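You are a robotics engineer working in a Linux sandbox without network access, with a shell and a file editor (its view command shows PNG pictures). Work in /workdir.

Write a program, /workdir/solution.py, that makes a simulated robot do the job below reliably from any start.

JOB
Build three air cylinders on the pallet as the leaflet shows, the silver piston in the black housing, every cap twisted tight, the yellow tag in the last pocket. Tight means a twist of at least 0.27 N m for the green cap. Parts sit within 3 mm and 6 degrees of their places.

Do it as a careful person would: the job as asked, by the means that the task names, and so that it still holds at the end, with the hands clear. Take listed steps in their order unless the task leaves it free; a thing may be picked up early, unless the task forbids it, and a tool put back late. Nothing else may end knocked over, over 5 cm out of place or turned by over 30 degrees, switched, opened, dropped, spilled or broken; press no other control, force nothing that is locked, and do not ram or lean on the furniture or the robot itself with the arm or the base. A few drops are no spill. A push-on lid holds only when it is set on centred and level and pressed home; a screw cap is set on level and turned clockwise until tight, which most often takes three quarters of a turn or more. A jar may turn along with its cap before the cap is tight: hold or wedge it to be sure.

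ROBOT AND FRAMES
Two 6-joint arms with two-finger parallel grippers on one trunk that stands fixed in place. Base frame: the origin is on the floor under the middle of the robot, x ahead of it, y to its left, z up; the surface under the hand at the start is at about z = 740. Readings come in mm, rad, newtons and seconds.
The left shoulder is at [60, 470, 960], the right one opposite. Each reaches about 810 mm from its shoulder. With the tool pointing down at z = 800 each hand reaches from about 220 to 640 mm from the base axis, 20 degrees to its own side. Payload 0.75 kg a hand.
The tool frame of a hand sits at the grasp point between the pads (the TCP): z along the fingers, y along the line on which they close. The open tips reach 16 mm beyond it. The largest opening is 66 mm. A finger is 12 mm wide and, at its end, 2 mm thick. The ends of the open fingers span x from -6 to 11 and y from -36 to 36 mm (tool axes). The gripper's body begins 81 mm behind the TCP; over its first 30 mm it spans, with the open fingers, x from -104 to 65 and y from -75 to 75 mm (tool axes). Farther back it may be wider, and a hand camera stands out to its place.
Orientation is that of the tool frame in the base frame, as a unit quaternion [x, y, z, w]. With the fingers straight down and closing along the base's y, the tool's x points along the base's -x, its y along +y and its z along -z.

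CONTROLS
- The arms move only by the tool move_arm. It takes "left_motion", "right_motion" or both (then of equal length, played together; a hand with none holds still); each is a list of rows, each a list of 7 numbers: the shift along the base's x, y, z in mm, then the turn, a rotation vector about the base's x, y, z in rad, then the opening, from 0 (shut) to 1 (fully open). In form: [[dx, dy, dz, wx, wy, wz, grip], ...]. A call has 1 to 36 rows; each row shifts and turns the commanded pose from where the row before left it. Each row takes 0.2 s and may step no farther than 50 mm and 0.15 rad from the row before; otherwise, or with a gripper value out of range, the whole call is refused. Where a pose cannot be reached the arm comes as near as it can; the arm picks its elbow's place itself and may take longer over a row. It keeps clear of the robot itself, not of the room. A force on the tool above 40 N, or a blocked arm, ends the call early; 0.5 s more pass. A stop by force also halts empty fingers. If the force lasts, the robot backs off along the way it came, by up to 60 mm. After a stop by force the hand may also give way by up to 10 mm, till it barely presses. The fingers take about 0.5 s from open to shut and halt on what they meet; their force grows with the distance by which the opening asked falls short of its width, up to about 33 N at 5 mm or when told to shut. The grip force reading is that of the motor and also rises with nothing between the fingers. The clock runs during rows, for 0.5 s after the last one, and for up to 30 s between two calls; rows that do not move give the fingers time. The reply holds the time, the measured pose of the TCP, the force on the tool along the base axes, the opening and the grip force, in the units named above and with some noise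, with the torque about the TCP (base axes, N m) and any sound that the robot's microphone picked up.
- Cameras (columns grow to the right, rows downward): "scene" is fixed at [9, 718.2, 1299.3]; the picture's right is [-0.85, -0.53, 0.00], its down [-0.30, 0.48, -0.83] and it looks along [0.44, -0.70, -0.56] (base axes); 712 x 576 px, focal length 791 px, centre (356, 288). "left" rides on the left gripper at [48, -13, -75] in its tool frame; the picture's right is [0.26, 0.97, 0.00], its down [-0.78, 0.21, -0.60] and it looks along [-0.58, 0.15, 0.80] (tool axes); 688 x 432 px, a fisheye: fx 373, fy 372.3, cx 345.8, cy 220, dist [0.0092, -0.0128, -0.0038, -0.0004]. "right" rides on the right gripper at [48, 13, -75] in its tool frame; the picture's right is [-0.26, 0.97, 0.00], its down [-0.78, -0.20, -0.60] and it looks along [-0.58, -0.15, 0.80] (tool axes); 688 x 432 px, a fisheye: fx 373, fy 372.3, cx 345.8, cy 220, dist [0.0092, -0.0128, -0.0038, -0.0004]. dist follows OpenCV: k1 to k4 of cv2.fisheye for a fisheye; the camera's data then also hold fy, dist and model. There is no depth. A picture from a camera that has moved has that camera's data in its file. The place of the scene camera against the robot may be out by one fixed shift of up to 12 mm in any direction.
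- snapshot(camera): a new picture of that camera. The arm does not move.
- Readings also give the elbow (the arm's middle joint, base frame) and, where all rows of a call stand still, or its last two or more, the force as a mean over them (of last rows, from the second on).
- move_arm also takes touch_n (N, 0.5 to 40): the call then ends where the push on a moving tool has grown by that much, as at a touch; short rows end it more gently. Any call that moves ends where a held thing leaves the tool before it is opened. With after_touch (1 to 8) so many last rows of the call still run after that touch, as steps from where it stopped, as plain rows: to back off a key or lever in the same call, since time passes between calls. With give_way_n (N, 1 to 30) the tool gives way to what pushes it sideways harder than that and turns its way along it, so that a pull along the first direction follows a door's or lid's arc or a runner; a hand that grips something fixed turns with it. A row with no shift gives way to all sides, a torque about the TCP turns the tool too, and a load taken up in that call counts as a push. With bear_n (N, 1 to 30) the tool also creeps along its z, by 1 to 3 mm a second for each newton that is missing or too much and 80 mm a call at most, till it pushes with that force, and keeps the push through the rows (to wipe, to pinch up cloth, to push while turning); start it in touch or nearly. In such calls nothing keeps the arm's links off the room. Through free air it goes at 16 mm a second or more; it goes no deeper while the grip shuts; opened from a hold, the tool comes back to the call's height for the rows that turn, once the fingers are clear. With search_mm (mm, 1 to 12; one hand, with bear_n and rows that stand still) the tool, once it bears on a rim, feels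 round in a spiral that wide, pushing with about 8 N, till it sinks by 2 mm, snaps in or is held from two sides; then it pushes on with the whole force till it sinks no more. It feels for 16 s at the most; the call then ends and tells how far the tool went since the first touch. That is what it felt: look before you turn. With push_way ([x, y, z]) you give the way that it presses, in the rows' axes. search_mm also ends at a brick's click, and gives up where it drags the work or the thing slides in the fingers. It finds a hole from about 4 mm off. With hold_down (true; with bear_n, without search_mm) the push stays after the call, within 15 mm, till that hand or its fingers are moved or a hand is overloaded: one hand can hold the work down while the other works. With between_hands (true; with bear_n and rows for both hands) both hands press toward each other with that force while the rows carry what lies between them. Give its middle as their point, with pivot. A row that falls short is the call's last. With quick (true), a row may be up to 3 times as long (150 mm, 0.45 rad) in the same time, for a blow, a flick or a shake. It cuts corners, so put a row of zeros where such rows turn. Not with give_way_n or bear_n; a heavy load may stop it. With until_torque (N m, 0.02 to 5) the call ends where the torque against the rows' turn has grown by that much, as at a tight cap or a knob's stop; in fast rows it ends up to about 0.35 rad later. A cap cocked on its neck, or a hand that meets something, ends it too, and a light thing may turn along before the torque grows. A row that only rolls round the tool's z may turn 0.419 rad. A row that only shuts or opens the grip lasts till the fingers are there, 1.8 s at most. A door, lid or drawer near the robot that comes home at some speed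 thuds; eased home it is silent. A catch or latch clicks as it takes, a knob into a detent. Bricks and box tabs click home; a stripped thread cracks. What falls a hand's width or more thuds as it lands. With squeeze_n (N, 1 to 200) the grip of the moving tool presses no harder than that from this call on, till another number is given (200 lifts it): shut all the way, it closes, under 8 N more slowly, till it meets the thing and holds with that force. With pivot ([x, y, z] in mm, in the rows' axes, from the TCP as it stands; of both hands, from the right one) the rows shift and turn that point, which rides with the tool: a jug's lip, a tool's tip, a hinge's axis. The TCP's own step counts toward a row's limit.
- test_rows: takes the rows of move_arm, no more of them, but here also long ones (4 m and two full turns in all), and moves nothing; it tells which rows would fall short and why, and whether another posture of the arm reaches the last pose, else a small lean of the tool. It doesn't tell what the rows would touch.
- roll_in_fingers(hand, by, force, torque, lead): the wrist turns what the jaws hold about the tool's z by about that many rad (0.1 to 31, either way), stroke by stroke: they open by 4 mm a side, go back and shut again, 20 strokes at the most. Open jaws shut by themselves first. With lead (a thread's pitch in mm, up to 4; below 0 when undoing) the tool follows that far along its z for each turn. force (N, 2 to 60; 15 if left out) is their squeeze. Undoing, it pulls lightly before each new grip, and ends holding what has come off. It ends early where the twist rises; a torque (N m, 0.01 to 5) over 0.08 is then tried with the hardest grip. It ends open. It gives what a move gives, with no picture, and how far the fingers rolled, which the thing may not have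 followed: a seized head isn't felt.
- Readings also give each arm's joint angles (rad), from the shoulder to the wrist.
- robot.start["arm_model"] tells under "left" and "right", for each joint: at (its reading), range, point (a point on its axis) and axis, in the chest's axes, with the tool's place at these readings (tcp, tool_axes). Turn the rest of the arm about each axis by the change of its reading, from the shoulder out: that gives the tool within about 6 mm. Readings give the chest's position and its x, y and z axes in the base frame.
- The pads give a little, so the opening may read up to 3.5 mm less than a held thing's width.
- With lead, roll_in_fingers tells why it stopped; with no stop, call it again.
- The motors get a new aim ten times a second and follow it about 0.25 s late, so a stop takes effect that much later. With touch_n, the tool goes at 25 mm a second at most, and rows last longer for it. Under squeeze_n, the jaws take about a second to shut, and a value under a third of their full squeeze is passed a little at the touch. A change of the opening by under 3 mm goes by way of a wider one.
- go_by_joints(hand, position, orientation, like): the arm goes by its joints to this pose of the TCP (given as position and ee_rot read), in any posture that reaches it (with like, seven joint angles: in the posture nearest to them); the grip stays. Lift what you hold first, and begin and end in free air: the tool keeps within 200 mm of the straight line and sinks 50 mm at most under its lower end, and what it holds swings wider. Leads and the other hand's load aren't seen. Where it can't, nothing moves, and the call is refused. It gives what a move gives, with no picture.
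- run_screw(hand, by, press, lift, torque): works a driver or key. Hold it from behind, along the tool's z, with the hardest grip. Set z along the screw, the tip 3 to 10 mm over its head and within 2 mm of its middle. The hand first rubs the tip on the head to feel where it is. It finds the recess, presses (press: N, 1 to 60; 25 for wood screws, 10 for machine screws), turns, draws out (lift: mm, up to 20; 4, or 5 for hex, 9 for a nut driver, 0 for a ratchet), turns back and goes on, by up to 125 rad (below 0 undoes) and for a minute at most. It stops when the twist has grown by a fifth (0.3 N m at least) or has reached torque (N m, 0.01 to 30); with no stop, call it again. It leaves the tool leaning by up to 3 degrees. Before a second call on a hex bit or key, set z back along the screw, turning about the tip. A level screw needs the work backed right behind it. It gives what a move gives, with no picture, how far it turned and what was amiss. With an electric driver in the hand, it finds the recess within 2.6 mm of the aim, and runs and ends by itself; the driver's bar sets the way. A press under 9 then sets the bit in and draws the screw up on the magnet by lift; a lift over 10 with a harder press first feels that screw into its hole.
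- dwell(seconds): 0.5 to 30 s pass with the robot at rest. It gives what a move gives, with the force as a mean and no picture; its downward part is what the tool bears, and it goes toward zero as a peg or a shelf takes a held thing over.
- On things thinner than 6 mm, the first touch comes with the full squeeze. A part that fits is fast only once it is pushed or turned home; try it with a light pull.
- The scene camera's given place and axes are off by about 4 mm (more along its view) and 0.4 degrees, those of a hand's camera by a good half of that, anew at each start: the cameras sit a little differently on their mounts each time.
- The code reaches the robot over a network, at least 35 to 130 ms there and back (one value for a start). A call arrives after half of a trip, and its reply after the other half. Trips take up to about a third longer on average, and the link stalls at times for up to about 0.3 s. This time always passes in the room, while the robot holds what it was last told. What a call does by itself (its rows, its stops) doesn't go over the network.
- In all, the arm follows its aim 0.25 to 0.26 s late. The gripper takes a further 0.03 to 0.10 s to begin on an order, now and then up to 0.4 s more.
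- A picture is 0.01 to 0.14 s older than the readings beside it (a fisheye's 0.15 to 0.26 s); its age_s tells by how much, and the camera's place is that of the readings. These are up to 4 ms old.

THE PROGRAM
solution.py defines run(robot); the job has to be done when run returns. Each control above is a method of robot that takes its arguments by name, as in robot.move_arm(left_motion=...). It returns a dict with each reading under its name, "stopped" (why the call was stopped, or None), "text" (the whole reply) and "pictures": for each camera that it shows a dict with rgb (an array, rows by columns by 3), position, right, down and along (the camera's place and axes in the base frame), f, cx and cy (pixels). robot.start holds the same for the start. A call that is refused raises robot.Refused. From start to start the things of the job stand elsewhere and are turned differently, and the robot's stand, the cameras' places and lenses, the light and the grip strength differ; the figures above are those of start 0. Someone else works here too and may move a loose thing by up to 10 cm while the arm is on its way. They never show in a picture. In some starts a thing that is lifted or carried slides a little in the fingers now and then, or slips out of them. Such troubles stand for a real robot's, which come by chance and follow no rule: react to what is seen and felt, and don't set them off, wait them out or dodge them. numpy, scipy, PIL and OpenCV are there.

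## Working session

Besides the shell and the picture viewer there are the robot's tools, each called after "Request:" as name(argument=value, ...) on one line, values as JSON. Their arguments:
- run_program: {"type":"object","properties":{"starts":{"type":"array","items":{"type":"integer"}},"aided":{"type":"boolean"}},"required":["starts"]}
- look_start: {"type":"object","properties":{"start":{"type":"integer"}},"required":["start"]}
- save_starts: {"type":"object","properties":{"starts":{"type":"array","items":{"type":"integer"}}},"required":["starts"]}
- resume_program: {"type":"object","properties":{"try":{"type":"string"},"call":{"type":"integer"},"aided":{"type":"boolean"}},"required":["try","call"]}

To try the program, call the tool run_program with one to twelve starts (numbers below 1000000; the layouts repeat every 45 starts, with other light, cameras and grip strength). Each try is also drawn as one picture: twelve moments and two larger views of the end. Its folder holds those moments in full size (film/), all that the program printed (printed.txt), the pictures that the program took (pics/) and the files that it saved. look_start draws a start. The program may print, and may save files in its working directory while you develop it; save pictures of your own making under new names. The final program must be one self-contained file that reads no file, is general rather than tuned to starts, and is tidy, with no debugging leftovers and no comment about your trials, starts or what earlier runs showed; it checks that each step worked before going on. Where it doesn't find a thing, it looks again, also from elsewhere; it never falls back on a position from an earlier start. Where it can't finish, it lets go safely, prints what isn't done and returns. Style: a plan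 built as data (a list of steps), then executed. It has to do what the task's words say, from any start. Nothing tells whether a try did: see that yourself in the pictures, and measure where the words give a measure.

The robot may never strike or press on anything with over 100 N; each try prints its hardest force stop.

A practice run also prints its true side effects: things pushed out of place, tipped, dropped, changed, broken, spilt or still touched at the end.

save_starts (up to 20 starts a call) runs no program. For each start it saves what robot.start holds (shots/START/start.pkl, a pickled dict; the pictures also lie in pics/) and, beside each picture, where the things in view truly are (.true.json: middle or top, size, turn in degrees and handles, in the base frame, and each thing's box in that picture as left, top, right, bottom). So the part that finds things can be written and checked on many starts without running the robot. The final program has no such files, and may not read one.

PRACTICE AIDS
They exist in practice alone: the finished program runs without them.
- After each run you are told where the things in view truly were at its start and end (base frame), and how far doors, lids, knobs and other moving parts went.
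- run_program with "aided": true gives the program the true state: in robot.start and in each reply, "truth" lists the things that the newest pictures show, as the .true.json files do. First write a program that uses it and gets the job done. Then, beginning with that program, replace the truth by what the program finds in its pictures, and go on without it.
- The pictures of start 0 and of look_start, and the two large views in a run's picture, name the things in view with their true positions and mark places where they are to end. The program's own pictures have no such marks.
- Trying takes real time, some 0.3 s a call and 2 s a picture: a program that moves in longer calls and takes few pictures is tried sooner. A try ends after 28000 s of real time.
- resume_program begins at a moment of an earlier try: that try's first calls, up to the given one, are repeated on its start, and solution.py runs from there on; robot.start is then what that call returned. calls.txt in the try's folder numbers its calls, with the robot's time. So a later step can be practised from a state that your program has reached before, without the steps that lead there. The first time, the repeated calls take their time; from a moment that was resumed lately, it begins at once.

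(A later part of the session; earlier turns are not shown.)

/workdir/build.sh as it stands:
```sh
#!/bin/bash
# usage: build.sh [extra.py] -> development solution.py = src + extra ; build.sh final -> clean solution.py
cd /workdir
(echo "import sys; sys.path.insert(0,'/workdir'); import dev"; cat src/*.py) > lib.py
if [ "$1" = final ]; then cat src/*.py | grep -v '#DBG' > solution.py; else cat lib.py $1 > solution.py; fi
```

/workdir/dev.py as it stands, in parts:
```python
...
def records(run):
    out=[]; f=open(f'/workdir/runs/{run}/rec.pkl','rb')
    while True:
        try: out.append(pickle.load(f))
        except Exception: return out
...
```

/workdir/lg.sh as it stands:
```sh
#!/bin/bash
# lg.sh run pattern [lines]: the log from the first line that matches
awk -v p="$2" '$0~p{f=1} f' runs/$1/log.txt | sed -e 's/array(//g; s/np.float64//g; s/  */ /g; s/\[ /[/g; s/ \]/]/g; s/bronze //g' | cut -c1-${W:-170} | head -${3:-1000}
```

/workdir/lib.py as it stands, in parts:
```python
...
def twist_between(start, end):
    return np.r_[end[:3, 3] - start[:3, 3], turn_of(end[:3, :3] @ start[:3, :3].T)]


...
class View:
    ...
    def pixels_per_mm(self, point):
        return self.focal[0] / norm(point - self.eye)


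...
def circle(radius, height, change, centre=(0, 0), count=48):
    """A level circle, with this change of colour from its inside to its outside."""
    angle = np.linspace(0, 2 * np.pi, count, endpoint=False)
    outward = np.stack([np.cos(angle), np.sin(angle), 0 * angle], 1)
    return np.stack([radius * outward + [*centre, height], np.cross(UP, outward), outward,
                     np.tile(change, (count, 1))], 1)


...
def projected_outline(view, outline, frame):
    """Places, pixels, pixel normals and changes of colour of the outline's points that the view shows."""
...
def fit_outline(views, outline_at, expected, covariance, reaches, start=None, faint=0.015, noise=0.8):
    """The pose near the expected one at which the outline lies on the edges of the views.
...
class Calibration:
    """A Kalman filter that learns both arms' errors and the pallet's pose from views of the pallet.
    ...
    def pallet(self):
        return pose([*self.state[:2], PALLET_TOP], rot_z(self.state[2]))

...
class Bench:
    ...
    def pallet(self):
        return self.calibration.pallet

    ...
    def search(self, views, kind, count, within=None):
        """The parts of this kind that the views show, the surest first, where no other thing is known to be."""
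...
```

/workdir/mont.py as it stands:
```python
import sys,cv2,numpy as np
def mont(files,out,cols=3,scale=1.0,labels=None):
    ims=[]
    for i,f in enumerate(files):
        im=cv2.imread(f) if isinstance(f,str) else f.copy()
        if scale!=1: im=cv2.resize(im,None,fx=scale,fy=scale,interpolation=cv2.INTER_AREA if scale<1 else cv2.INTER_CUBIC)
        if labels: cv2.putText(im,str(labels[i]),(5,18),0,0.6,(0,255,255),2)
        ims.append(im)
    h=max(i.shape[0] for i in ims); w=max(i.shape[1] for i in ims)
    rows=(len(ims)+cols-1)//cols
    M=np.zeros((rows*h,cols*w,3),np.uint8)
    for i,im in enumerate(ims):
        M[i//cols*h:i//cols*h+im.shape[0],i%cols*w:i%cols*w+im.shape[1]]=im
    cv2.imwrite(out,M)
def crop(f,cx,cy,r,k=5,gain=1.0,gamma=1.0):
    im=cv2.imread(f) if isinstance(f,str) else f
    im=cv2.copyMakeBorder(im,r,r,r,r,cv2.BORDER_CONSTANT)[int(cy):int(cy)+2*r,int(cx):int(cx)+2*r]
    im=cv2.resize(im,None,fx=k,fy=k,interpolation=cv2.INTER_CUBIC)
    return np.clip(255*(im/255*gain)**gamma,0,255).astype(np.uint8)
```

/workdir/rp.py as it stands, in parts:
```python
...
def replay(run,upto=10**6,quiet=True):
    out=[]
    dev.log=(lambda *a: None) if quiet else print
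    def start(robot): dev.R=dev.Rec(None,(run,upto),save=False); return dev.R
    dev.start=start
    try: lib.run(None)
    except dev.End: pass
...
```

View /workdir/v/a.png

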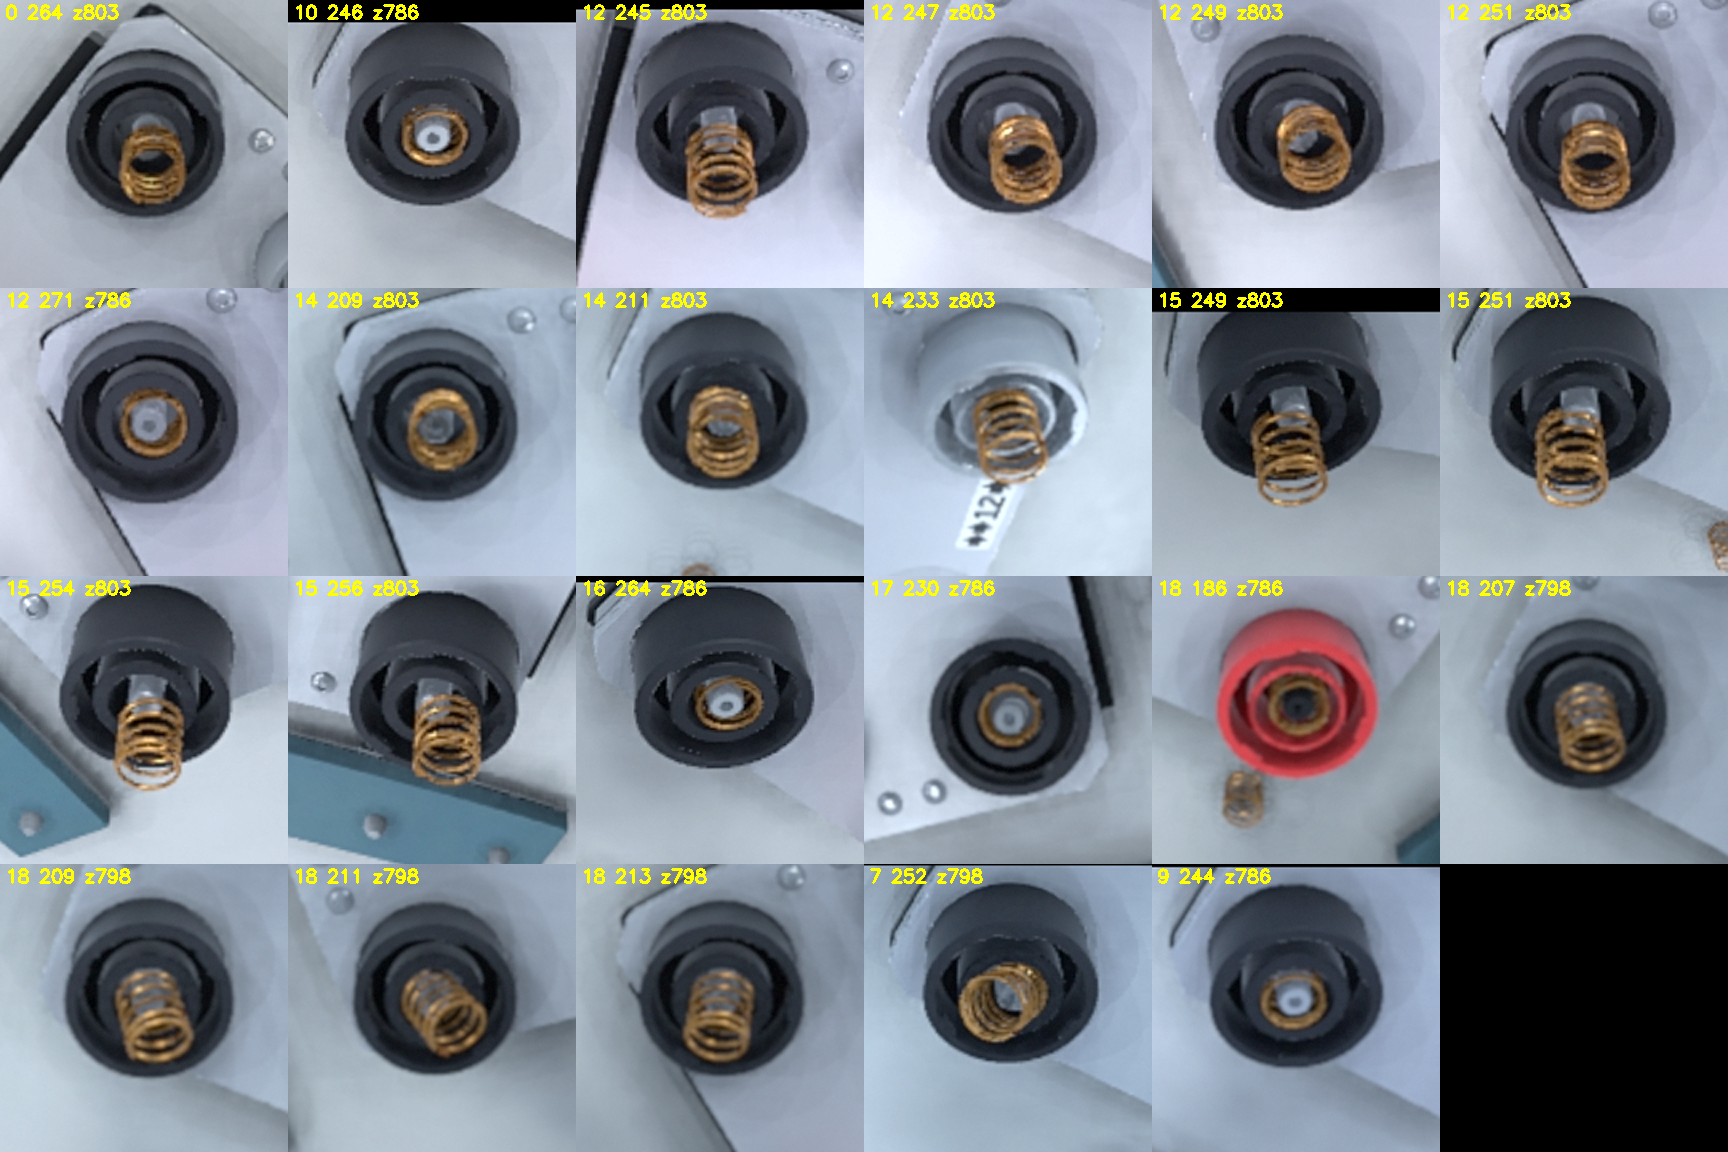

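```bash
cd /workdir; for s in 20 7 10 16; do echo == $s; grep -E "vantage|RETRY the" runs/037_start$s/log.txt | head -22 | cut -c1-120; done; grep -h vantage runs/036*/log.txt | awk '{printf "%s:%.1f ", substr($2,1,1), $3} END{print ""}'
```

```text
== 20
vantage left 3.9321024 1 [414.31  81.35   1.56]
vantage left 4.0 2 [414.68  80.64   1.55]
vantage right 3.6746266 2 [414.68  80.64   1.55]
vantage right 3.9321024 2 [414.68  80.64   1.55]
vantage right 3.9321024 2 [414.68  80.64   1.55]
vantage right 3.2837389 2 [414.68  80.64   1.55]
35 RETRY the right hand does not make out the pallet
vantage left 3.9321024 1 [414.65  80.67   1.55]
vantage left 4.0 2 [414.94  80.68   1.55]
vantage right 2.871262 2 [414.94  80.68   1.55]
vantage right 3.9321024 2 [414.94  80.68   1.55]
vantage right 3.864205 2 [414.94  80.68   1.55]
vantage right 3.576435 2 [414.94  80.68   1.55]
69 RETRY the right hand does not make out the pallet
vantage left 3.9321024 1 [414.51  80.27   1.55]
vantage left 4.0 2 [414.68  80.3    1.55]
vantage right 2.9321024 2 [414.68  80.3    1.55]
vantage right 3.9321024 2 [414.68  80.3    1.55]
vantage right 3.9321024 2 [414.68  80.3    1.55]
vantage right 3.5085375 2 [414.68  80.3    1.55]
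103 RETRY the right hand does not make out the pallet
== 7
vantage left 3.9321024 0 [421.5    4.5    1.52]
vantage left 4.0 1 [431.28   5.77   1.51]
vantage left 3.0 2 [430.81   6.16   1.51]
vantage right 3.9321024 2 [430.81   6.16   1.51]
vantage right 4.0 2 [430.81   6.16   1.51]
vantage right 3.9321024 2 [430.81   6.16   1.51]
vantage right 4.0 3 [429.96   4.81   1.52]
37 RETRY the right hand does not make out the pallet
vantage left 4.0 1 [430.46   4.36   1.51]
vantage left 4.0 2 [430.03   4.54   1.51]
vantage right 4.0 3 [432.77   7.52   1.51]
vantage right 4.0 4 [434.39   7.6    1.52]
358 RETRY the cap turns but does not take
545 RETRY the cap turns but does not take
728 RETRY the cap turns but does not take
== 10
vantage left 4.0 1 [428.76  59.96   1.59]
vantage left 4.0 2 [429.23  60.14   1.57]
vantage right 4.0 2 [429.23  60.14   1.57]
vantage right 3.9321024 2 [429.23  60.14   1.57]
vantage right 3.9321024 2 [429.23  60.14   1.57]
vantage right 3.8033645 2 [429.23  60.14   1.57]
35 RETRY the right hand does not make out the pallet
vantage left 4.0 1 [429.3   60.49   1.57]
vantage left 4.0 2 [429.39  60.45   1.57]
vantage right 4.0 2 [429.39  60.45   1.57]
vantage right 3.9321024 2 [429.39  60.45   1.57]
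vantage right 3.9321024 3 [430.66  61.74   1.57]
vantage right 4.0 4 [430.92  61.88   1.57]
== 16
vantage left 4.0 1 [392.49 146.54   1.49]
vantage left 3.0 2 [390.18 150.49   1.52]
vantage right 3.864205 2 [390.18 150.49   1.52]
vantage right 3.9321024 2 [390.18 150.49   1.52]
vantage right 3.9321024 2 [390.18 150.49   1.52]
vantage right 3.4294662 2 [390.18 150.49   1.52]
35 RETRY the right hand does not make out the pallet
vantage left 4.0 1 [388.72 150.4    1.52]
vantage left 3.0 2 [388.73 150.93   1.52]
vantage right 3.7963073 2 [388.73 150.93   1.52]
vantage right 3.9321024 3 [391.35 154.14   1.53]
vantage right 4.0 4 [392.49 155.57   1.53]
428 RETRY the cap turns but does not take
498 RETRY the cap turns but does not take
681 RETRY the cap turns but does not take
895 RETRY the cap turns but does not take
l:4.0 l:4.0 r:3.6 r:4.0 l:3.8 l:3.9 l:4.0 r:3.9 r:4.0 l:4.0 l:4.0 r:4.0 r:4.0 l:3.0 l:4.0 r:3.9 r:4.0 l:4.0 l:3.9 r:4.0 r:4.0 l:3.9 l:4.0 r:4.0 r:4.0 r:3.0 l:3.9 l:4.0 r:3.6 r:4.0 l:4.0 l:4.0 r:3.9 r:3.9 l:3.9 l:4.0 r:4.0 r:3.0 l:3.9 l:4.0 r:3.9 r:4.0 r:4.0 r:4.0 l:4.0 l:4.0 r:4.0 r:4.0 l:4.0 l:3.9 r:3.9 r:3.9 l:3.5 l:4.0 r:4.0 r:4.0 
```

```bash
cd /workdir; cat > tw.py <<'E'
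"""twist sequences"""
import sys,glob,re
for f in sorted(glob.glob(f'/workdir/runs/{sys.argv[1]}*/log.txt')):
    s='';last='';var=''
    for l in open(f):
        if l.startswith('VARIANT'): var=re.sub(r".*'rub': ([\d.]+).*",r'rub\1',l.strip()) if 'rub' in l else 'V0'
        if (l.startswith('=====') or l.startswith('done') or l.startswith('GAVE')) and s: print(f.split('/')[-2][9:],var,s); s=''
        m=re.search(r'THETA (-?\d+) dz (-?\d+) tilt (\d+) (\d+)',l)
        if m: last='%s/%s/%s,%s'%m.groups()
        if l.startswith('===== tighten'): s=last+' '; last=''; first=True
        if not s: continue
        if l.startswith('  capped') and first and m: s+='> '+last+' '; first=False
        if l.startswith('  peek'): s+='R '+last+' '
        if 'regrip error' in l: err=re.findall(r'-?\d+\.?\d*',l.split('[')[1])
        if re.match(r'\d+  shut',l): first=True; s+='S%s '%l.split()[2] 
        if 'TWIST' in l: s+='z%s '%err[2]+('NO ' if 'no stop' in l else 'OK%s '%l.split('ramp')[1].split()[0]); 
        if 'RETRY' in l or 'SETBACK' in l: s+='! '
E
python3 tw.py 037 | sed -e 's/S3[0-9]\.[0-9]/S/g' | cut -c1-330
```

```text
0 rub2.5 0/16/0,4 > 0/16/0,4 S > 0/16/0,4 S R 1/14/1,5 z-0.66 NO ! > 14/13/1,1 S > 14/13/1,1 S > 14/13/1,1 S R 14/12/1,1 z-0.06 OK1 ! > 20/13/1,1 S R 20/13/1,1 z-0.41 OK2 ! > 20/12/1,1 S R 20/13/2,2 z-0.17 OK3 > 20/12/1,1 S 
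0 rub2.5 -1/13/0,0 > -1/13/0,0 S > -1/13/0,0 S R -1/13/1,1 z-0.13 OK5 > 59/13/1,1 S 
0 rub2.5 -2/13/0,0 > -2/13/0,0 S > -2/13/0,0 S R -2/13/0,0 z-0.68 OK6 > 58/13/1,1 S 
10 rub4 1/16/0,4 > 1/16/0,4 S > 1/13/0,0 S R 1/13/0,0 z0.37 OK5 > 60/13/0,0 S 
10 rub4 2/13/0,0 > 2/13/0,0 S > 1/12/0,0 S R 2/12/1,1 z0.28 OK4 > 62/13/1,1 S 
10 rub4 0/16/0,6 > 0/16/0,6 S > 1/13/1,1 S R 2/13/1,1 z-0.01 OK6 > 76/13/1,1 S 
12 rub2.5 2/13/0,0 > 2/13/0,0 S > 1/12/1,1 S R 2/13/1,1 z0.31 OK7 > 61/13/1,1 S 
12 rub2.5 -3/13/0,0 > -3/13/0,0 S > -2/13/1,1 S R -2/13/1,1 z0.62 OK5 > 57/12/0,0 S 
12 rub2.5 -2/13/0,0 > -2/13/0,0 S > -2/13/1,1 S R -2/13/1,1 z0.22 OK6 > 59/13/1,1 S 
14 rub4 -2/16/0,4 > -2/16/0,4 S > -3/15/1,7 S R -3/14/1,6 z-0.12 NO ! > 13/13/1,1 S > 13/13/1,1 S > 13/13/1,1 S R 13/13/1,1 z-0.39 NO ! > 73/12/6,6 S > 73/12/7,7 S > 73/12/7,7 S R 73/13/6,6 z0.56 NO ! > 67/11/31,31 ! ! ! ! ! ! ! ! ! ! ! ! 
15 rub2.5 0/13/0,0 > 0/13/0,0 S > -1/13/0,0 S R -1/13/1,0 z-0.28 OK4 > 60/13/0,0 S 
16 V0 0/16/0,6 > 0/16/0,6 S > -1/16/0,6 S > -1/16/0,6 S z-0.23 NO ! > 15/16/0,7 S > 12/15/1,5 S > 12/16/1,5 S z0.27 NO ! > 28/15/1,5 S > 28/15/1,6 S > 30/13/1,1 S z0.2 OK6 > -30/12/2,2 S 
16 V0 0/16/0,5 > 0/16/0,5 S > 0/16/0,5 S > 0/16/0,4 S z-0.56 NO ! > 15/13/0,0 S > 15/12/0,0 S > 15/13/0,0 S z0.5 OK5 > 60/12/0,0 S 
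16 V0 -1/16/0,4 > -1/16/0,4 S ! > -1/16/0,5 S > -1/16/0,5 S > -1/16/1,6 S z0.12 NO ! > 14/13/1,1 S > 14/13/1,1 S > 14/13/1,1 S z0.3 OK5 > 74/13/1,1 S 
17 rub4 0/16/0,4 > 0/16/0,4 S > 1/15/1,4 S R 0/16/1,4 z-0.38 NO ! > 15/13/1,1 S > 15/12/1,1 S > 15/13/1,1 S R 16/13/1,1 z0.53 OK6 > 75/13/1,1 S 
17 rub4 0/16/0,4 > 0/16/0,4 S > -1/16/1,5 S R 0/13/1,1 z-0.12 OK3 > -4/13/1,1 S 
17 rub4 1/16/0,4 > 1/16/0,4 S > 1/15/0,4 S R 1/13/2,2 z0.33 OK7 > 61/13/2,2 S 
7 rub2.5 0/16/0,4 > 0/16/0,4 S > -1/15/0,6 S R -1/15/0,7 z-0.23 NO ! > 14/13/1,1 S > 14/13/0,0 S > 14/13/1,1 S R 14/13/0,0 z-0. OK7 > 74/13/0,0 S 
7 rub2.5 -2/16/0,6 > -2/16/0,6 S > -3/15/0,6 S R -3/15/0,5 z-0.3 NO ! > 11/13/0,0 S > 11/13/1,1 S > 11/13/1,1 S R 11/13/1,1 z-0.01 OK7 > 72/13/1,1 S 
7 rub2.5 -1/13/0,0 > -1/13/0,0 S > -2/13/0,0 S R -3/13/1,1 z-0.62 NO ! > 11/13/1,1 S > 11/12/2,2 S > 11/13/2,2 S R 11/13/2,2 z0.64 OK6 > 51/13/2,2 S 
9 V0 -1/13/0,0 > -1/13/0,0 S > 0/13/2,2 S > 0/13/2,2 S z0.07 OK5 > 60/13/1,1 S 
9 V0 12/16/0,6 > 12/16/0,6 S > 12/15/1,6 S > 12/13/1,1 S z-0.65 OK6 > 72/12/0,0 S 
9 V0 0/16/0,4 > 0/16/0,4 S > 0/15/1,4 S > 0/16/1,4 S z0.17 NO ! > 15/13/1,1 S > 15/13/1,1 S > 15/13/1,1 S z0.3 OK6 > 62/12/1,1 S 
```

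```bash
cd /workdir; for s in 0 7 16 17 9 10; do echo == $s; grep -E "TWIST" runs/037_start$s/log.txt | cut -c1-150; done; W=150 ./lg.sh 037_start16 "===== tighten the cylinder .front right" 40
```

```text
== 0
372  TWIST no stop -4 1 4 3 0 3 5 -0 3 2 3 2 2 4 2 2 -0 4 3 6 10 5 9 6 11 5 7 12 13 15 22 26 25 35
420  TWIST 26 29 61 ramp 1 
439  TWIST 45 70 ramp 2 
466  TWIST 51 63 ramp 3 
572  TWIST 5 5 -1 6 0 1 4 5 9 13 17 20 24 29 28 53 ramp 5 
665  TWIST 2 5 5 4 1 3 4 -0 10 14 16 18 23 32 29 59 ramp 6 
== 7
358  TWIST no stop 4 1 4 1 5 3 4 1 4 6 5 2 4 4 6 3 2 2 2 1 -0 4 2 -0 1 8 -1 2 4 3 -0 3 -1 2
409  TWIST 5 5 0 2 1 2 7 3 9 17 13 22 24 26 26 28 46 ramp 7 
545  TWIST no stop -0 -2 3 4 5 4 2 3 0 0 2 1 3 6 3 3 3 3 1 7 8 4 -1 7 3 5 2 4 6 5 2 5 6 3
603  TWIST 10 5 5 4 5 4 3 4 7 12 17 26 25 25 26 32 31 46 66 ramp 7 
728  TWIST no stop 2 3 1 3 3 4 3 3 3 -1 3 4 5 4 5 0 0 2 0 2 0 6 4 2 1 1 2 3 -1 9 10 2 6 7
780  TWIST 6 7 6 12 16 15 20 22 25 27 27 45 50 ramp 6 
== 16
428  TWIST no stop 3 -2 2 9 2 4 1 4 4 1 1 5 2 4 -1 1 4 1 2 1 2 4 -0 1 3 3 5 2 -0 1 9 6 2 8
498  TWIST no stop 4 3 4 1 4 -0 6 6 2 -2 4 10 3 2 4 -1 2 3 5 4 2 1 3 8 7 3 3 -1 -1 4 0 2 0 5
556  TWIST 5 5 8 7 8 3 6 9 12 14 17 21 25 30 27 33 44 52 ramp 6 
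681  TWIST no stop 1 -1 7 1 3 2 5 -1 3 2 5 2 1 0 -1 0 5 9 2 4 3 -0 -1 1 3 0 5 1 3 6 8 11 13 11
739  TWIST 5 4 3 5 8 15 16 22 25 28 30 46 39 33 28 40 58 ramp 5 
895  TWIST no stop -1 6 -3 7 2 5 -1 1 5 14 2 5 4 3 5 9 1 3 -2 2 7 5 6 3 4 1 -1 3 7 -2 2 -3 2 5
945  TWIST 1 8 5 6 6 7 4 6 7 12 12 20 22 28 31 30 47 57 ramp 5 
== 17
364  TWIST no stop -2 2 5 -5 4 5 -0 4 2 4 14 8 1 4 -0 4 8 7 5 4 5 5 3 4 2 -3 3 5 4 3 5 -2 5 5
422  TWIST 2 4 5 4 5 4 10 8 11 14 19 22 25 29 32 40 22 42 67 ramp 6 
546  TWIST -1 0 -2 -0 1 1 2 4 5 -2 2 3 3 6 8 8 5 8 9 12 12 18 14 18 31 31 29 31 40 40 64 ramp 3 
679  TWIST 5 5 3 4 7 4 7 7 11 12 19 19 28 25 31 39 23 31 53 ramp 7 
== 9
352  TWIST 6 4 5 4 5 3 6 4 8 13 19 17 26 30 28 52 ramp 5 
459  TWIST 28 32 26 24 27 33 23 34 26 40 35 39 39 42 53 72 ramp 6 
584  TWIST no stop 4 3 4 4 3 3 5 4 6 8 14 6 3 6 6 8 4 4 8 2 1 2 2 3 10 4 6 7 10 4 9 6 4 7
637  TWIST 3 4 -0 4 8 5 15 22 21 28 24 30 36 25 35 53 ramp 6 
== 10
370  TWIST 1 5 5 3 6 5 4 6 7 11 10 20 25 27 30 44 29 36 57 ramp 5 
472  TWIST 4 3 2 1 7 3 5 5 6 10 12 19 24 31 26 33 49 ramp 4 
591  TWIST 2 -0 -0 5 5 5 3 7 4 5 2 7 8 16 19 26 22 29 29 61 ramp 6 
===== tighten the cylinder (front right pocket) call 790 sim 1075 real 2033
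790 plan cylinder 0.3 left [-120. 0. -120. 0.] None
 sight cylinder 0.67 ([356.28, 96.93, 785.4]), [1.62, -2.44, 0.]), 0) black piston [353, 97, 784] y-122.0 t0 | spring [355, 97, 786] y80.0 t0 | silver
 capped 0.70 70 76 [0.02 1.43 2.68 0.56 -4.78 -0.] THETA -1 dz 16 tilt 0 4 housing yaw 159.0
 refine 70 76 [-0.5 1.37 2.66 0. 0. 0.] [355.78 98.3 788.06]
 capped 0.68 72 76 [0.43 -0.12 0.36 0.12 -4.65 -0.] THETA -1 dz 16 tilt 0 4 housing yaw 159.0
 refine 72 76 [-0.08 -0.13 0.34 0. 0. 0.] [355.7 98.17 788.4]
796 pick error [0.41 -0.29 0.86] opening 56.0
797 shut 38.8 [3.82 -0.01 33.75]
799 SETBACK the left arm was stopped: stopped in row 8 (left hand): the held thing left the tool; the commanded pose is now the measured one
loose 
 cylinder [357. 99.11 789.4] tilt 0 0.87
821 plan cylinder 0.3 left [-0. 0. -0. 0.] None
 sight cylinder 0.73 ([357. , 97.49, 789.4]), [0. , -1.62, 0.]), 0) black piston [354, 98, 784] y-128.0 t0 | spring [353, 98, 786] y82.0 t0 | silver h
 capped 0.74 76 76 [0.55 0.34 -0.76 -3.88 -2.33 0.] THETA -1 dz 16 tilt 0 5 housing yaw 155.0
 refine 76 76 [0.3 0.76 -0.78 0. 0. 0.] [357.3 98.25 788.62]
 capped 0.73 76 76 [0.42 -0.52 0.12 -3.48 -2.85 0.] THETA -1 dz 16 tilt 0 5 housing yaw 155.0
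 refine 76 76 [0.11 -0.14 0.1 0. 0. 0.] [357.41 98.11 788.72]
828 pick error [0.16 -0.65 0.49] opening 54.5
829 shut 38.9 [3.95 0.1 33.27]
835 side 29 38 [-0.55 1. -2.72 -0.09 -0.29 -0.]
837 side 28 38 [0.1 -0.16 0.1 -0.17 -0.23 -0.]
839 side error [-0.29 -0.27 0.08] proud 0.0
 capped 0.72 67 76 [0.79 -0.1 0.51 -1.08 -3.67 0.] THETA -1 dz 16 tilt 0 5 housing yaw 162.0
 capped 0.68 66 76 [0.71 -0.52 0.02 -3.38 -4.8 0.] THETA -1 dz 16 tilt 0 5 housing yaw 162.0
849 regrip error [-0.19 0.65 -0.4]
850 shut 39.0
 capped 0.68 71 76 [-0.57 -0.53 -0.1 -6.42 -2.51 -0.01] THETA -1 dz 16 tilt 1 6 housing yaw 162.0
 capped 0.70 74 76 [-0.72 -0.73 0.07 -5.71 -2.51 0.01] THETA -1 dz 16 tilt 1 6 housing yaw 162.0
859 regrip error [0.54 -0.02 0.12]
860 shut 38.6
895 TWIST no stop -1 6 -3 7 2 5 -1 1 5 14 2 5 4 3 5 9 1 3 -2 2 7 5 6 3 4 1 -1 3 7 -2 2 -3 2 5
895 RETRY the cap turns but does not take
 capped 0.67 76 76 [-1.01 0.13 -2.57 -2.55 1.38 -0.] THETA 14 dz 13 tilt 1 1 housing yaw 162.0
 capped 0.66 74 76 [-0.92 0.18 -2.8 -1.56 0.45 0.] THETA 14 dz 13 tilt 1 1 housing yaw 162.0
903 regrip error [-0.78 -0.09 -0.77]
904 shut 39.2
 capped 0.72 71 76 [-1.05 0.95 -1.69 2.25 0.27 0.] THETA 14 dz 13 tilt 1 1 housing yaw 162.0
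 capped 0.68 74 76 [-0.91 0.42 -2.5 0.74 -0.59 0.] THETA 14 dz 12 tilt 1 1 housing yaw 162.0
912 regrip error [0.23 0.66 0.03]
```

```bash
cd /workdir; grep -c "left the tool" runs/03[4-7]*/log.txt | grep -v ":0"; W=190 ./lg.sh 037_start14 "===== tighten" 100 | grep -vE "refine|marks"
```

```text
runs/037_start16/log.txt:1
===== tighten the cylinder (back left pocket) call 258 sim 396 real 801
258 plan cylinder 1.4 left [90. -20. 90. -20.] None
 sight cylinder 0.70 ([466.85, 19.51, 785.4]), [0.81, -2.44, 0.]), 0) red housing [466, 19, 783] y104.0 t0 | black piston [466, 19, 784] y-41.0 t0 | spring [465, 18, 786] y-136.0 t0 | green 
 capped 0.74 72 72 [-0.02 -0.02 2.23 -2.53 -0.82 0.] THETA -2 dz 16 tilt 0 4 housing yaw 104.0
 capped 0.73 71 72 [0.03 -0.23 -0.04 -3.44 -1.57 0.] THETA -2 dz 16 tilt 0 4 housing yaw 104.0
265 pick error [-0.14 1.29 -2.57] opening 52.7
267 pick error [0.1 0.58 0.79]
268 shut 39.1 [-4.27 -0.18 32.8]
274 side 64 74 [0.91 2.39 4.44 -0.4 -0.41 -0.]
276 side 59 74 [-0.16 -1.07 1.85 -0.05 -0.2 -0.]
279 side error [0.73 0.28 0.18] proud 2.2
 capped 0.72 75 76 [0.11 -0.34 1.86 -6.68 1.99 -0.] THETA -3 dz 15 tilt 1 7 housing yaw 20.0
 capped 0.70 75 76 [0.17 -0.09 1.67 -6.71 1.63 0.] THETA -3 dz 15 tilt 1 7 housing yaw 20.0
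292 regrip error [-0.28 -0.04 -0.12]
293 shut 38.7
295 rubbed [0.19 -0.75 1.42] [-7.4 10.7 0.7]
 peek THETA -3 dz 14 tilt 1 6 housing yaw 20.0
330 TWIST no stop 1 2 5 -1 6 4 2 5 0 3 2 3 5 5 -0 4 3 5 3 3 5 2 5 2 2 7 7 2 2 7 2 2 4 8
330 RETRY the cap turns but does not take
 capped 0.75 76 76 [0.58 -0.1 0.75 -0.9 1.15 0.] THETA 13 dz 13 tilt 1 1 housing yaw 20.0
 capped 0.70 72 76 [1.17 -0.02 -0.17 -0.9 -0.2 -0.] THETA 13 dz 13 tilt 1 1 housing yaw 20.0
340 regrip error [0.28 -0.33 -0.07]
341 shut 39.2
 capped 0.74 73 76 [1.23 0.05 0.11 1.06 -0.54 0.] THETA 13 dz 13 tilt 1 1 housing yaw 20.0
 capped 0.73 74 76 [1.29 -0.1 0.14 1.14 -0.54 0.] THETA 13 dz 12 tilt 1 1 housing yaw 20.0
349 regrip error [-0.4 -0.29 0.64]
350 shut 39.0
 capped 0.74 76 76 [1.02 -0.22 0.32 -0.81 1.02 -0.] THETA 13 dz 13 tilt 1 1 housing yaw 20.0
 capped 0.73 75 76 [1.25 -0.5 0.11 -0.62 0.1 0.] THETA 13 dz 13 tilt 1 1 housing yaw 20.0
363 regrip error [0.32 0.23 -0.83]
 capped 0.74 75 76 [1.08 -0.43 0.12 -0.8 0.25 -0.] THETA 13 dz 13 tilt 1 1 housing yaw 20.0
366 regrip error [0.44 0.38 -0.39]
367 shut 38.5
369 rubbed [0.21 -0.6 2.31] [-7.8 10.9 1.9]
 peek THETA 13 dz 13 tilt 1 1 housing yaw 20.0
404 TWIST no stop 9 9 3 4 8 4 5 6 10 14 14 19 22 26 20 22 25 31 43 46 49 34 31 26 35 48 49 21 28 36 10 13 22 -4
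404 RETRY the cap turns but does not take
 capped 0.68 74 76 [0.75 2.94 -0.55 -5.93 0.79 -0.01] THETA 73 dz 12 tilt 6 6 housing yaw 13.0
 capped 0.43 74 76 [1.18 3.2 -0.7 -6.15 0.25 -0.] THETA 73 dz 12 tilt 6 6 housing yaw 13.0
413 regrip error [-0.06 0.89 0.1]
414 shut 39.2
 capped 0.73 74 76 [1.05 3.68 -0.49 -4.25 -1.15 -0.] THETA 73 dz 12 tilt 7 7 housing yaw 13.0
 capped 0.65 71 76 [1.04 3.48 -0.28 -4.79 -0.21 0.01] THETA 73 dz 12 tilt 7 7 housing yaw 13.0
424 regrip error [0.21 0.04 0.12]
425 shut 38.9
 capped 0.61 74 76 [0.96 3.48 -0.52 -6.36 0.91 0.] THETA 73 dz 12 tilt 7 7 housing yaw 13.0
 capped 0.49 75 76 [1.13 3.28 -0.75 -6.85 0.42 -0.] THETA 73 dz 12 tilt 7 7 housing yaw 13.0
438 regrip error [0.59 1.3 1.13]
 capped 0.51 76 76 [1.11 3.61 -0.93 -6.63 0.67 -0.] THETA 73 dz 13 tilt 7 7 housing yaw 13.0
445 regrip error [0.56 -0.91 0.56]
446 shut 38.8
448 rubbed [-0.05 -0.87 2.8] [-7.5 11. 3.2]
 peek THETA 73 dz 13 tilt 6 6 housing yaw 13.0
483 TWIST no stop -5 8 15 11 -8 1 4 2 1 -5 2 -0 -4 3 4 2 2 2 1 2 -0 -0 1 1 -2 1 2 -0 -3 0 -1 2 -1 -2
483 RETRY the cap turns but does not take
 capped 0.18 12 76 [-2.21 5.7 0.3 -0.92 -3.05 0.01] THETA 67 dz 11 tilt 31 31 housing yaw 17.0
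488 RETRY the cap is not to be seen
 capped 0.15 16 76 [-1.23 5.39 -0. -0.65 -1.57 0.] THETA 67 dz 11 tilt 31 31 housing yaw 17.0
493 RETRY the cap is not to be seen
 capped 0.16 13 76 [-1.15 5.65 -0.13 -0.57 -2.07 -0.] THETA 67 dz 11 tilt 31 31 housing yaw 17.0
498 RETRY the cap is not to be seen
 capped 0.18 15 72 [-1.71 4.47 4.34 -0.94 -1.08 0.] THETA 67 dz 11 tilt 31 31 housing yaw 17.0
503 RETRY the cap is not to be seen
 capped 0.16 16 72 [-1.5 4.7 4.2 -0.87 -0.65 0.] THETA 68 dz 11 tilt 31 31 housing yaw 17.0
508 RETRY the cap is not to be seen
 capped 0.17 15 72 [-1.17 4.59 4.56 -0.94 -1.12 0.] THETA 68 dz 11 tilt 31 31 housing yaw 17.0
513 RETRY the cap is not to be seen
 capped 0.16 16 72 [-1.46 4.79 4.61 -1.14 -0.98 -0.] THETA 68 dz 11 tilt 31 31 housing yaw 17.0
518 RETRY the cap is not to be seen
522 SETBACK the cap is not to be seen
 held cylinder 0.00 0 63 [0. 0. 0. 0. -0. -0.] [11.26 0.34 8.34]
526 set down [2.1 2.63 5.55] tilt 35 [-6.9 -10.7 14.8]
531 plan cylinder 1.8 left [-15. -10. 105. -10.] None
 sight cylinder 0.00 ([227. , -28. , 754.4]), [-13., -13., 0.]), 0) red housing [228, -8, 760] y62.0 t90 | black piston [226, -8, 758] y-121.0 t94 | spring [224, -7, 757] y-117.0 t91
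loose
loose
loose
loose
loose
loose
loose
loose
710 SETBACK the cylinder does not come within reach
loose
loose
loose
loose
loose
loose
loose
loose
886 SETBACK the cylinder does not come within reach
loose
loose
loose
loose
loose
loose
```

```bash
cd /workdir; grep -l "left the tool" runs/*/calls.txt runs/*/log.txt runs/*/printed.txt 2>/dev/null; grep -n "does not hold" runs/03*/log.txt | head; ls runs/037_start16; cat > t10.py <<'E'
import dev,numpy as np
R=dev.records('037_start16')
for i in range(796,801):
    n,k,r=R[i]
    print(i,n,r.get('time'),r.get('left_position'),r.get('left_grip_width'),r.get('stopped'))
    if n=='move_arm':
        a=np.array(k['left_motion']); print(np.cumsum(a[:,:3],0)[:12].round(0).tolist())
print(R[799][2].get('text'))
E
python3 t10.py
```

```text
runs/037_start16/log.txt
runs/037_start16/printed.txt
runs/035_start2/log.txt:401:679 SETBACK the right hand does not hold the cylinder
calls.txt
film
film.png
kept.pkl
log.txt
pics
printed.txt
rec.pkl
solution.py
796 move_arm 1081.8 [352.0, 90.9, 805.4] 56.0 None
[[2.0, -2.0, 7.0]]
797 move_arm 1083.3 [352.4, 90.5, 805.5] 38.8 None
[[0.0, 0.0, 0.0]]
798 move_arm 1084.6 [352.2, 90.6, 818.9] 38.8 None
[[2.0, -2.0, 8.0], [2.0, -2.0, 12.0], [2.0, -2.0, 18.0], [2.0, -2.0, 22.0]]
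799 move_arm 1086.7 [351.4, 83.7, 864.7] 0.0 stopped in row 8 (left hand): the held thing left the tool; the commanded pose is now the measured one
[[-0.0, -0.0, -1.0], [-1.0, 1.0, 17.0], [-1.0, 1.0, 36.0], [-3.0, 3.0, 26.0], [-3.0, -0.0, 30.0], [-3.0, -3.0, 34.0], [-4.0, -6.0, 39.0], [-4.0, -9.0, 43.0], [-4.0, -12.0, 48.0], [-5.0, -14.0, 52.0], [-6.0, -17.0, 57.0], [-6.0, -20.0, 61.0]]
800 move_arm 1090.1 [272.4, 403.2, 997.5] 0.0 None
[[-1.0, 2.0, 5.0], [7.0, 30.0, 25.0], [12.0, 60.0, 44.0], [14.0, 90.0, 61.0], [12.0, 119.0, 76.0], [8.0, 149.0, 90.0], [2.0, 177.0, 101.0], [-7.0, 205.0, 111.0], [-19.0, 232.0, 118.0], [-32.0, 257.0, 124.0], [-47.0, 280.0, 127.0], [-64.0, 302.0, 129.0]]
time: 1086.7
left_position: [351.4, 83.7, 864.7]
left_ee_rot: [0.809, 0.588, 0.013, -0.001]
left_force: [1.8, -3.8, 0.7]
left_moment: [0.06, 0.16, 0.04]
left_grip_width: 0.0
left_finger_force: 18.9
left_joint angles: [0.935, 0.555, 0.0, 1.424, -0.03, 1.164, -0.939]
left_elbow: [182.2, 304.2, 1184.2]
right_position: [264.6, -407.0, 1000.1]
right_ee_rot: [-0.125, 0.992, -0.017, -0.007]
right_force: [0.7, 0.1, 0.5]
right_moment: [-0.01, 0.0, 0.02]
right_grip_width: 62.3
right_finger_force: 0.1
right_joint angles: [0.326, -0.449, 0.0, 2.21, -0.03, 1.403, 0.082]
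right_elbow: [-12.3, -494.1, 1254.7]
left joints allow a turn about the tool's z of: [2.094, -4.014]
chest position: [-0.1, 0.0, 960.1]
chest axes: [[1.0, 0.0, 0.0], [0.0, 1.0, 0.0], [0.0, 0.0, 1.0]]
stopped in row 8 (left hand): the held thing left the tool; the commanded pose is now the measured one
```

```bash
cd /workdir; ./build.sh; cat > t11.py <<'E'
from rp import *
import lib,sys
ims=[];lab=[]
orig=Calibration.learn
def learn(self,view,outline,start=None,least=30):
    if start is not None:
        slopes,doubt=self.doubt(view)
        blur = np.sqrt(np.trace(doubt[:3, :3])) * view.pixels_per_mm(self.pallet[:3, 3])
        reaches = [reach for reach in (14, 9, 6) if reach < 4 * blur and (start is None or reach < 10)] + [4, 3, 2.5]
        fit = fit_outline([view], lambda eye: outline, self.pallet, doubt, reaches, start=start)
        print(view.arm.name,fit.matched,fit.shown,reaches,twist_between(self.pallet,start)*[1,1,1,57,57,57],twist_between(self.pallet,fit.frame)*[1,1,1,57,57,57],np.sqrt(np.diag(doubt))*[1,1,1,57,57,57])
        im=view.rgb[...,::-1].copy()
        for fr,c in((start,(0,0,255)),(fit.frame,(0,255,0))):
            for p in projected_outline(view,outline,fr)[1]: cv2.circle(im,tuple(np.int32(p*16)),12,c,-1,cv2.LINE_AA,4)
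        ims.append(im); lab.append('%s %d/%d'%(view.arm.name,fit.matched,fit.shown))
    return orig(self,view,outline,start,least)
Calibration.learn=learn
replay(sys.argv[1],int(sys.argv[2]))
mont(ims,'v/a.png',3,1,lab)
E
python3 t11.py 037_start20 36
```

```text
left 118 129 [9, 6, 4, 3, 2.5] [0. 0. 0. 0. 0. 0.] [-0.27  0.11 -1.46  1.77  0.45  0.69] [20.35 20.12  7.42  2.06  2.05  6.43]
left 125 147 [9, 6, 4, 3, 2.5] [ 1.19 -0.35  0.    0.    0.    0.  ] [ 1.07  0.49 -0.11  0.12  0.03  0.16] [3.28 1.01 0.65 0.45 0.44 0.24]
right 4 4 [9, 6, 4, 3, 2.5] [ -0.26  -3.57 -11.23   0.     0.     5.97] [ 2.57 -6.2  -2.62 -0.72 -0.39  0.02] [16.52 13.09  9.69  1.85  2.24  4.2 ]
right 3 59 [9, 6, 4, 3, 2.5] [ 5.79 -0.93 -6.26  0.    0.    3.98] [ 0.9   0.28 -1.56 -0.17  0.01  0.64] [17.83 13.17  9.52  1.78  2.32  4.19]
right 10 143 [9, 6, 4, 3, 2.5] [ 3.33 -2.6  -6.59  0.    0.    3.98] [-0.57 -0.3   2.35  0.16 -0.12 -0.3 ] [18.33 13.75  9.31  1.77  2.23  4.24]
right 18 55 [9, 6, 4, 3, 2.5] [ -1.03  -2.04 -16.93   0.     0.     3.98] [  5.76 -10.01  -3.04  -0.91  -0.26  -1.64] [16.65 13.37  9.99  1.93  2.2   4.19]
the right hand does not make out the pallet; trying again
```

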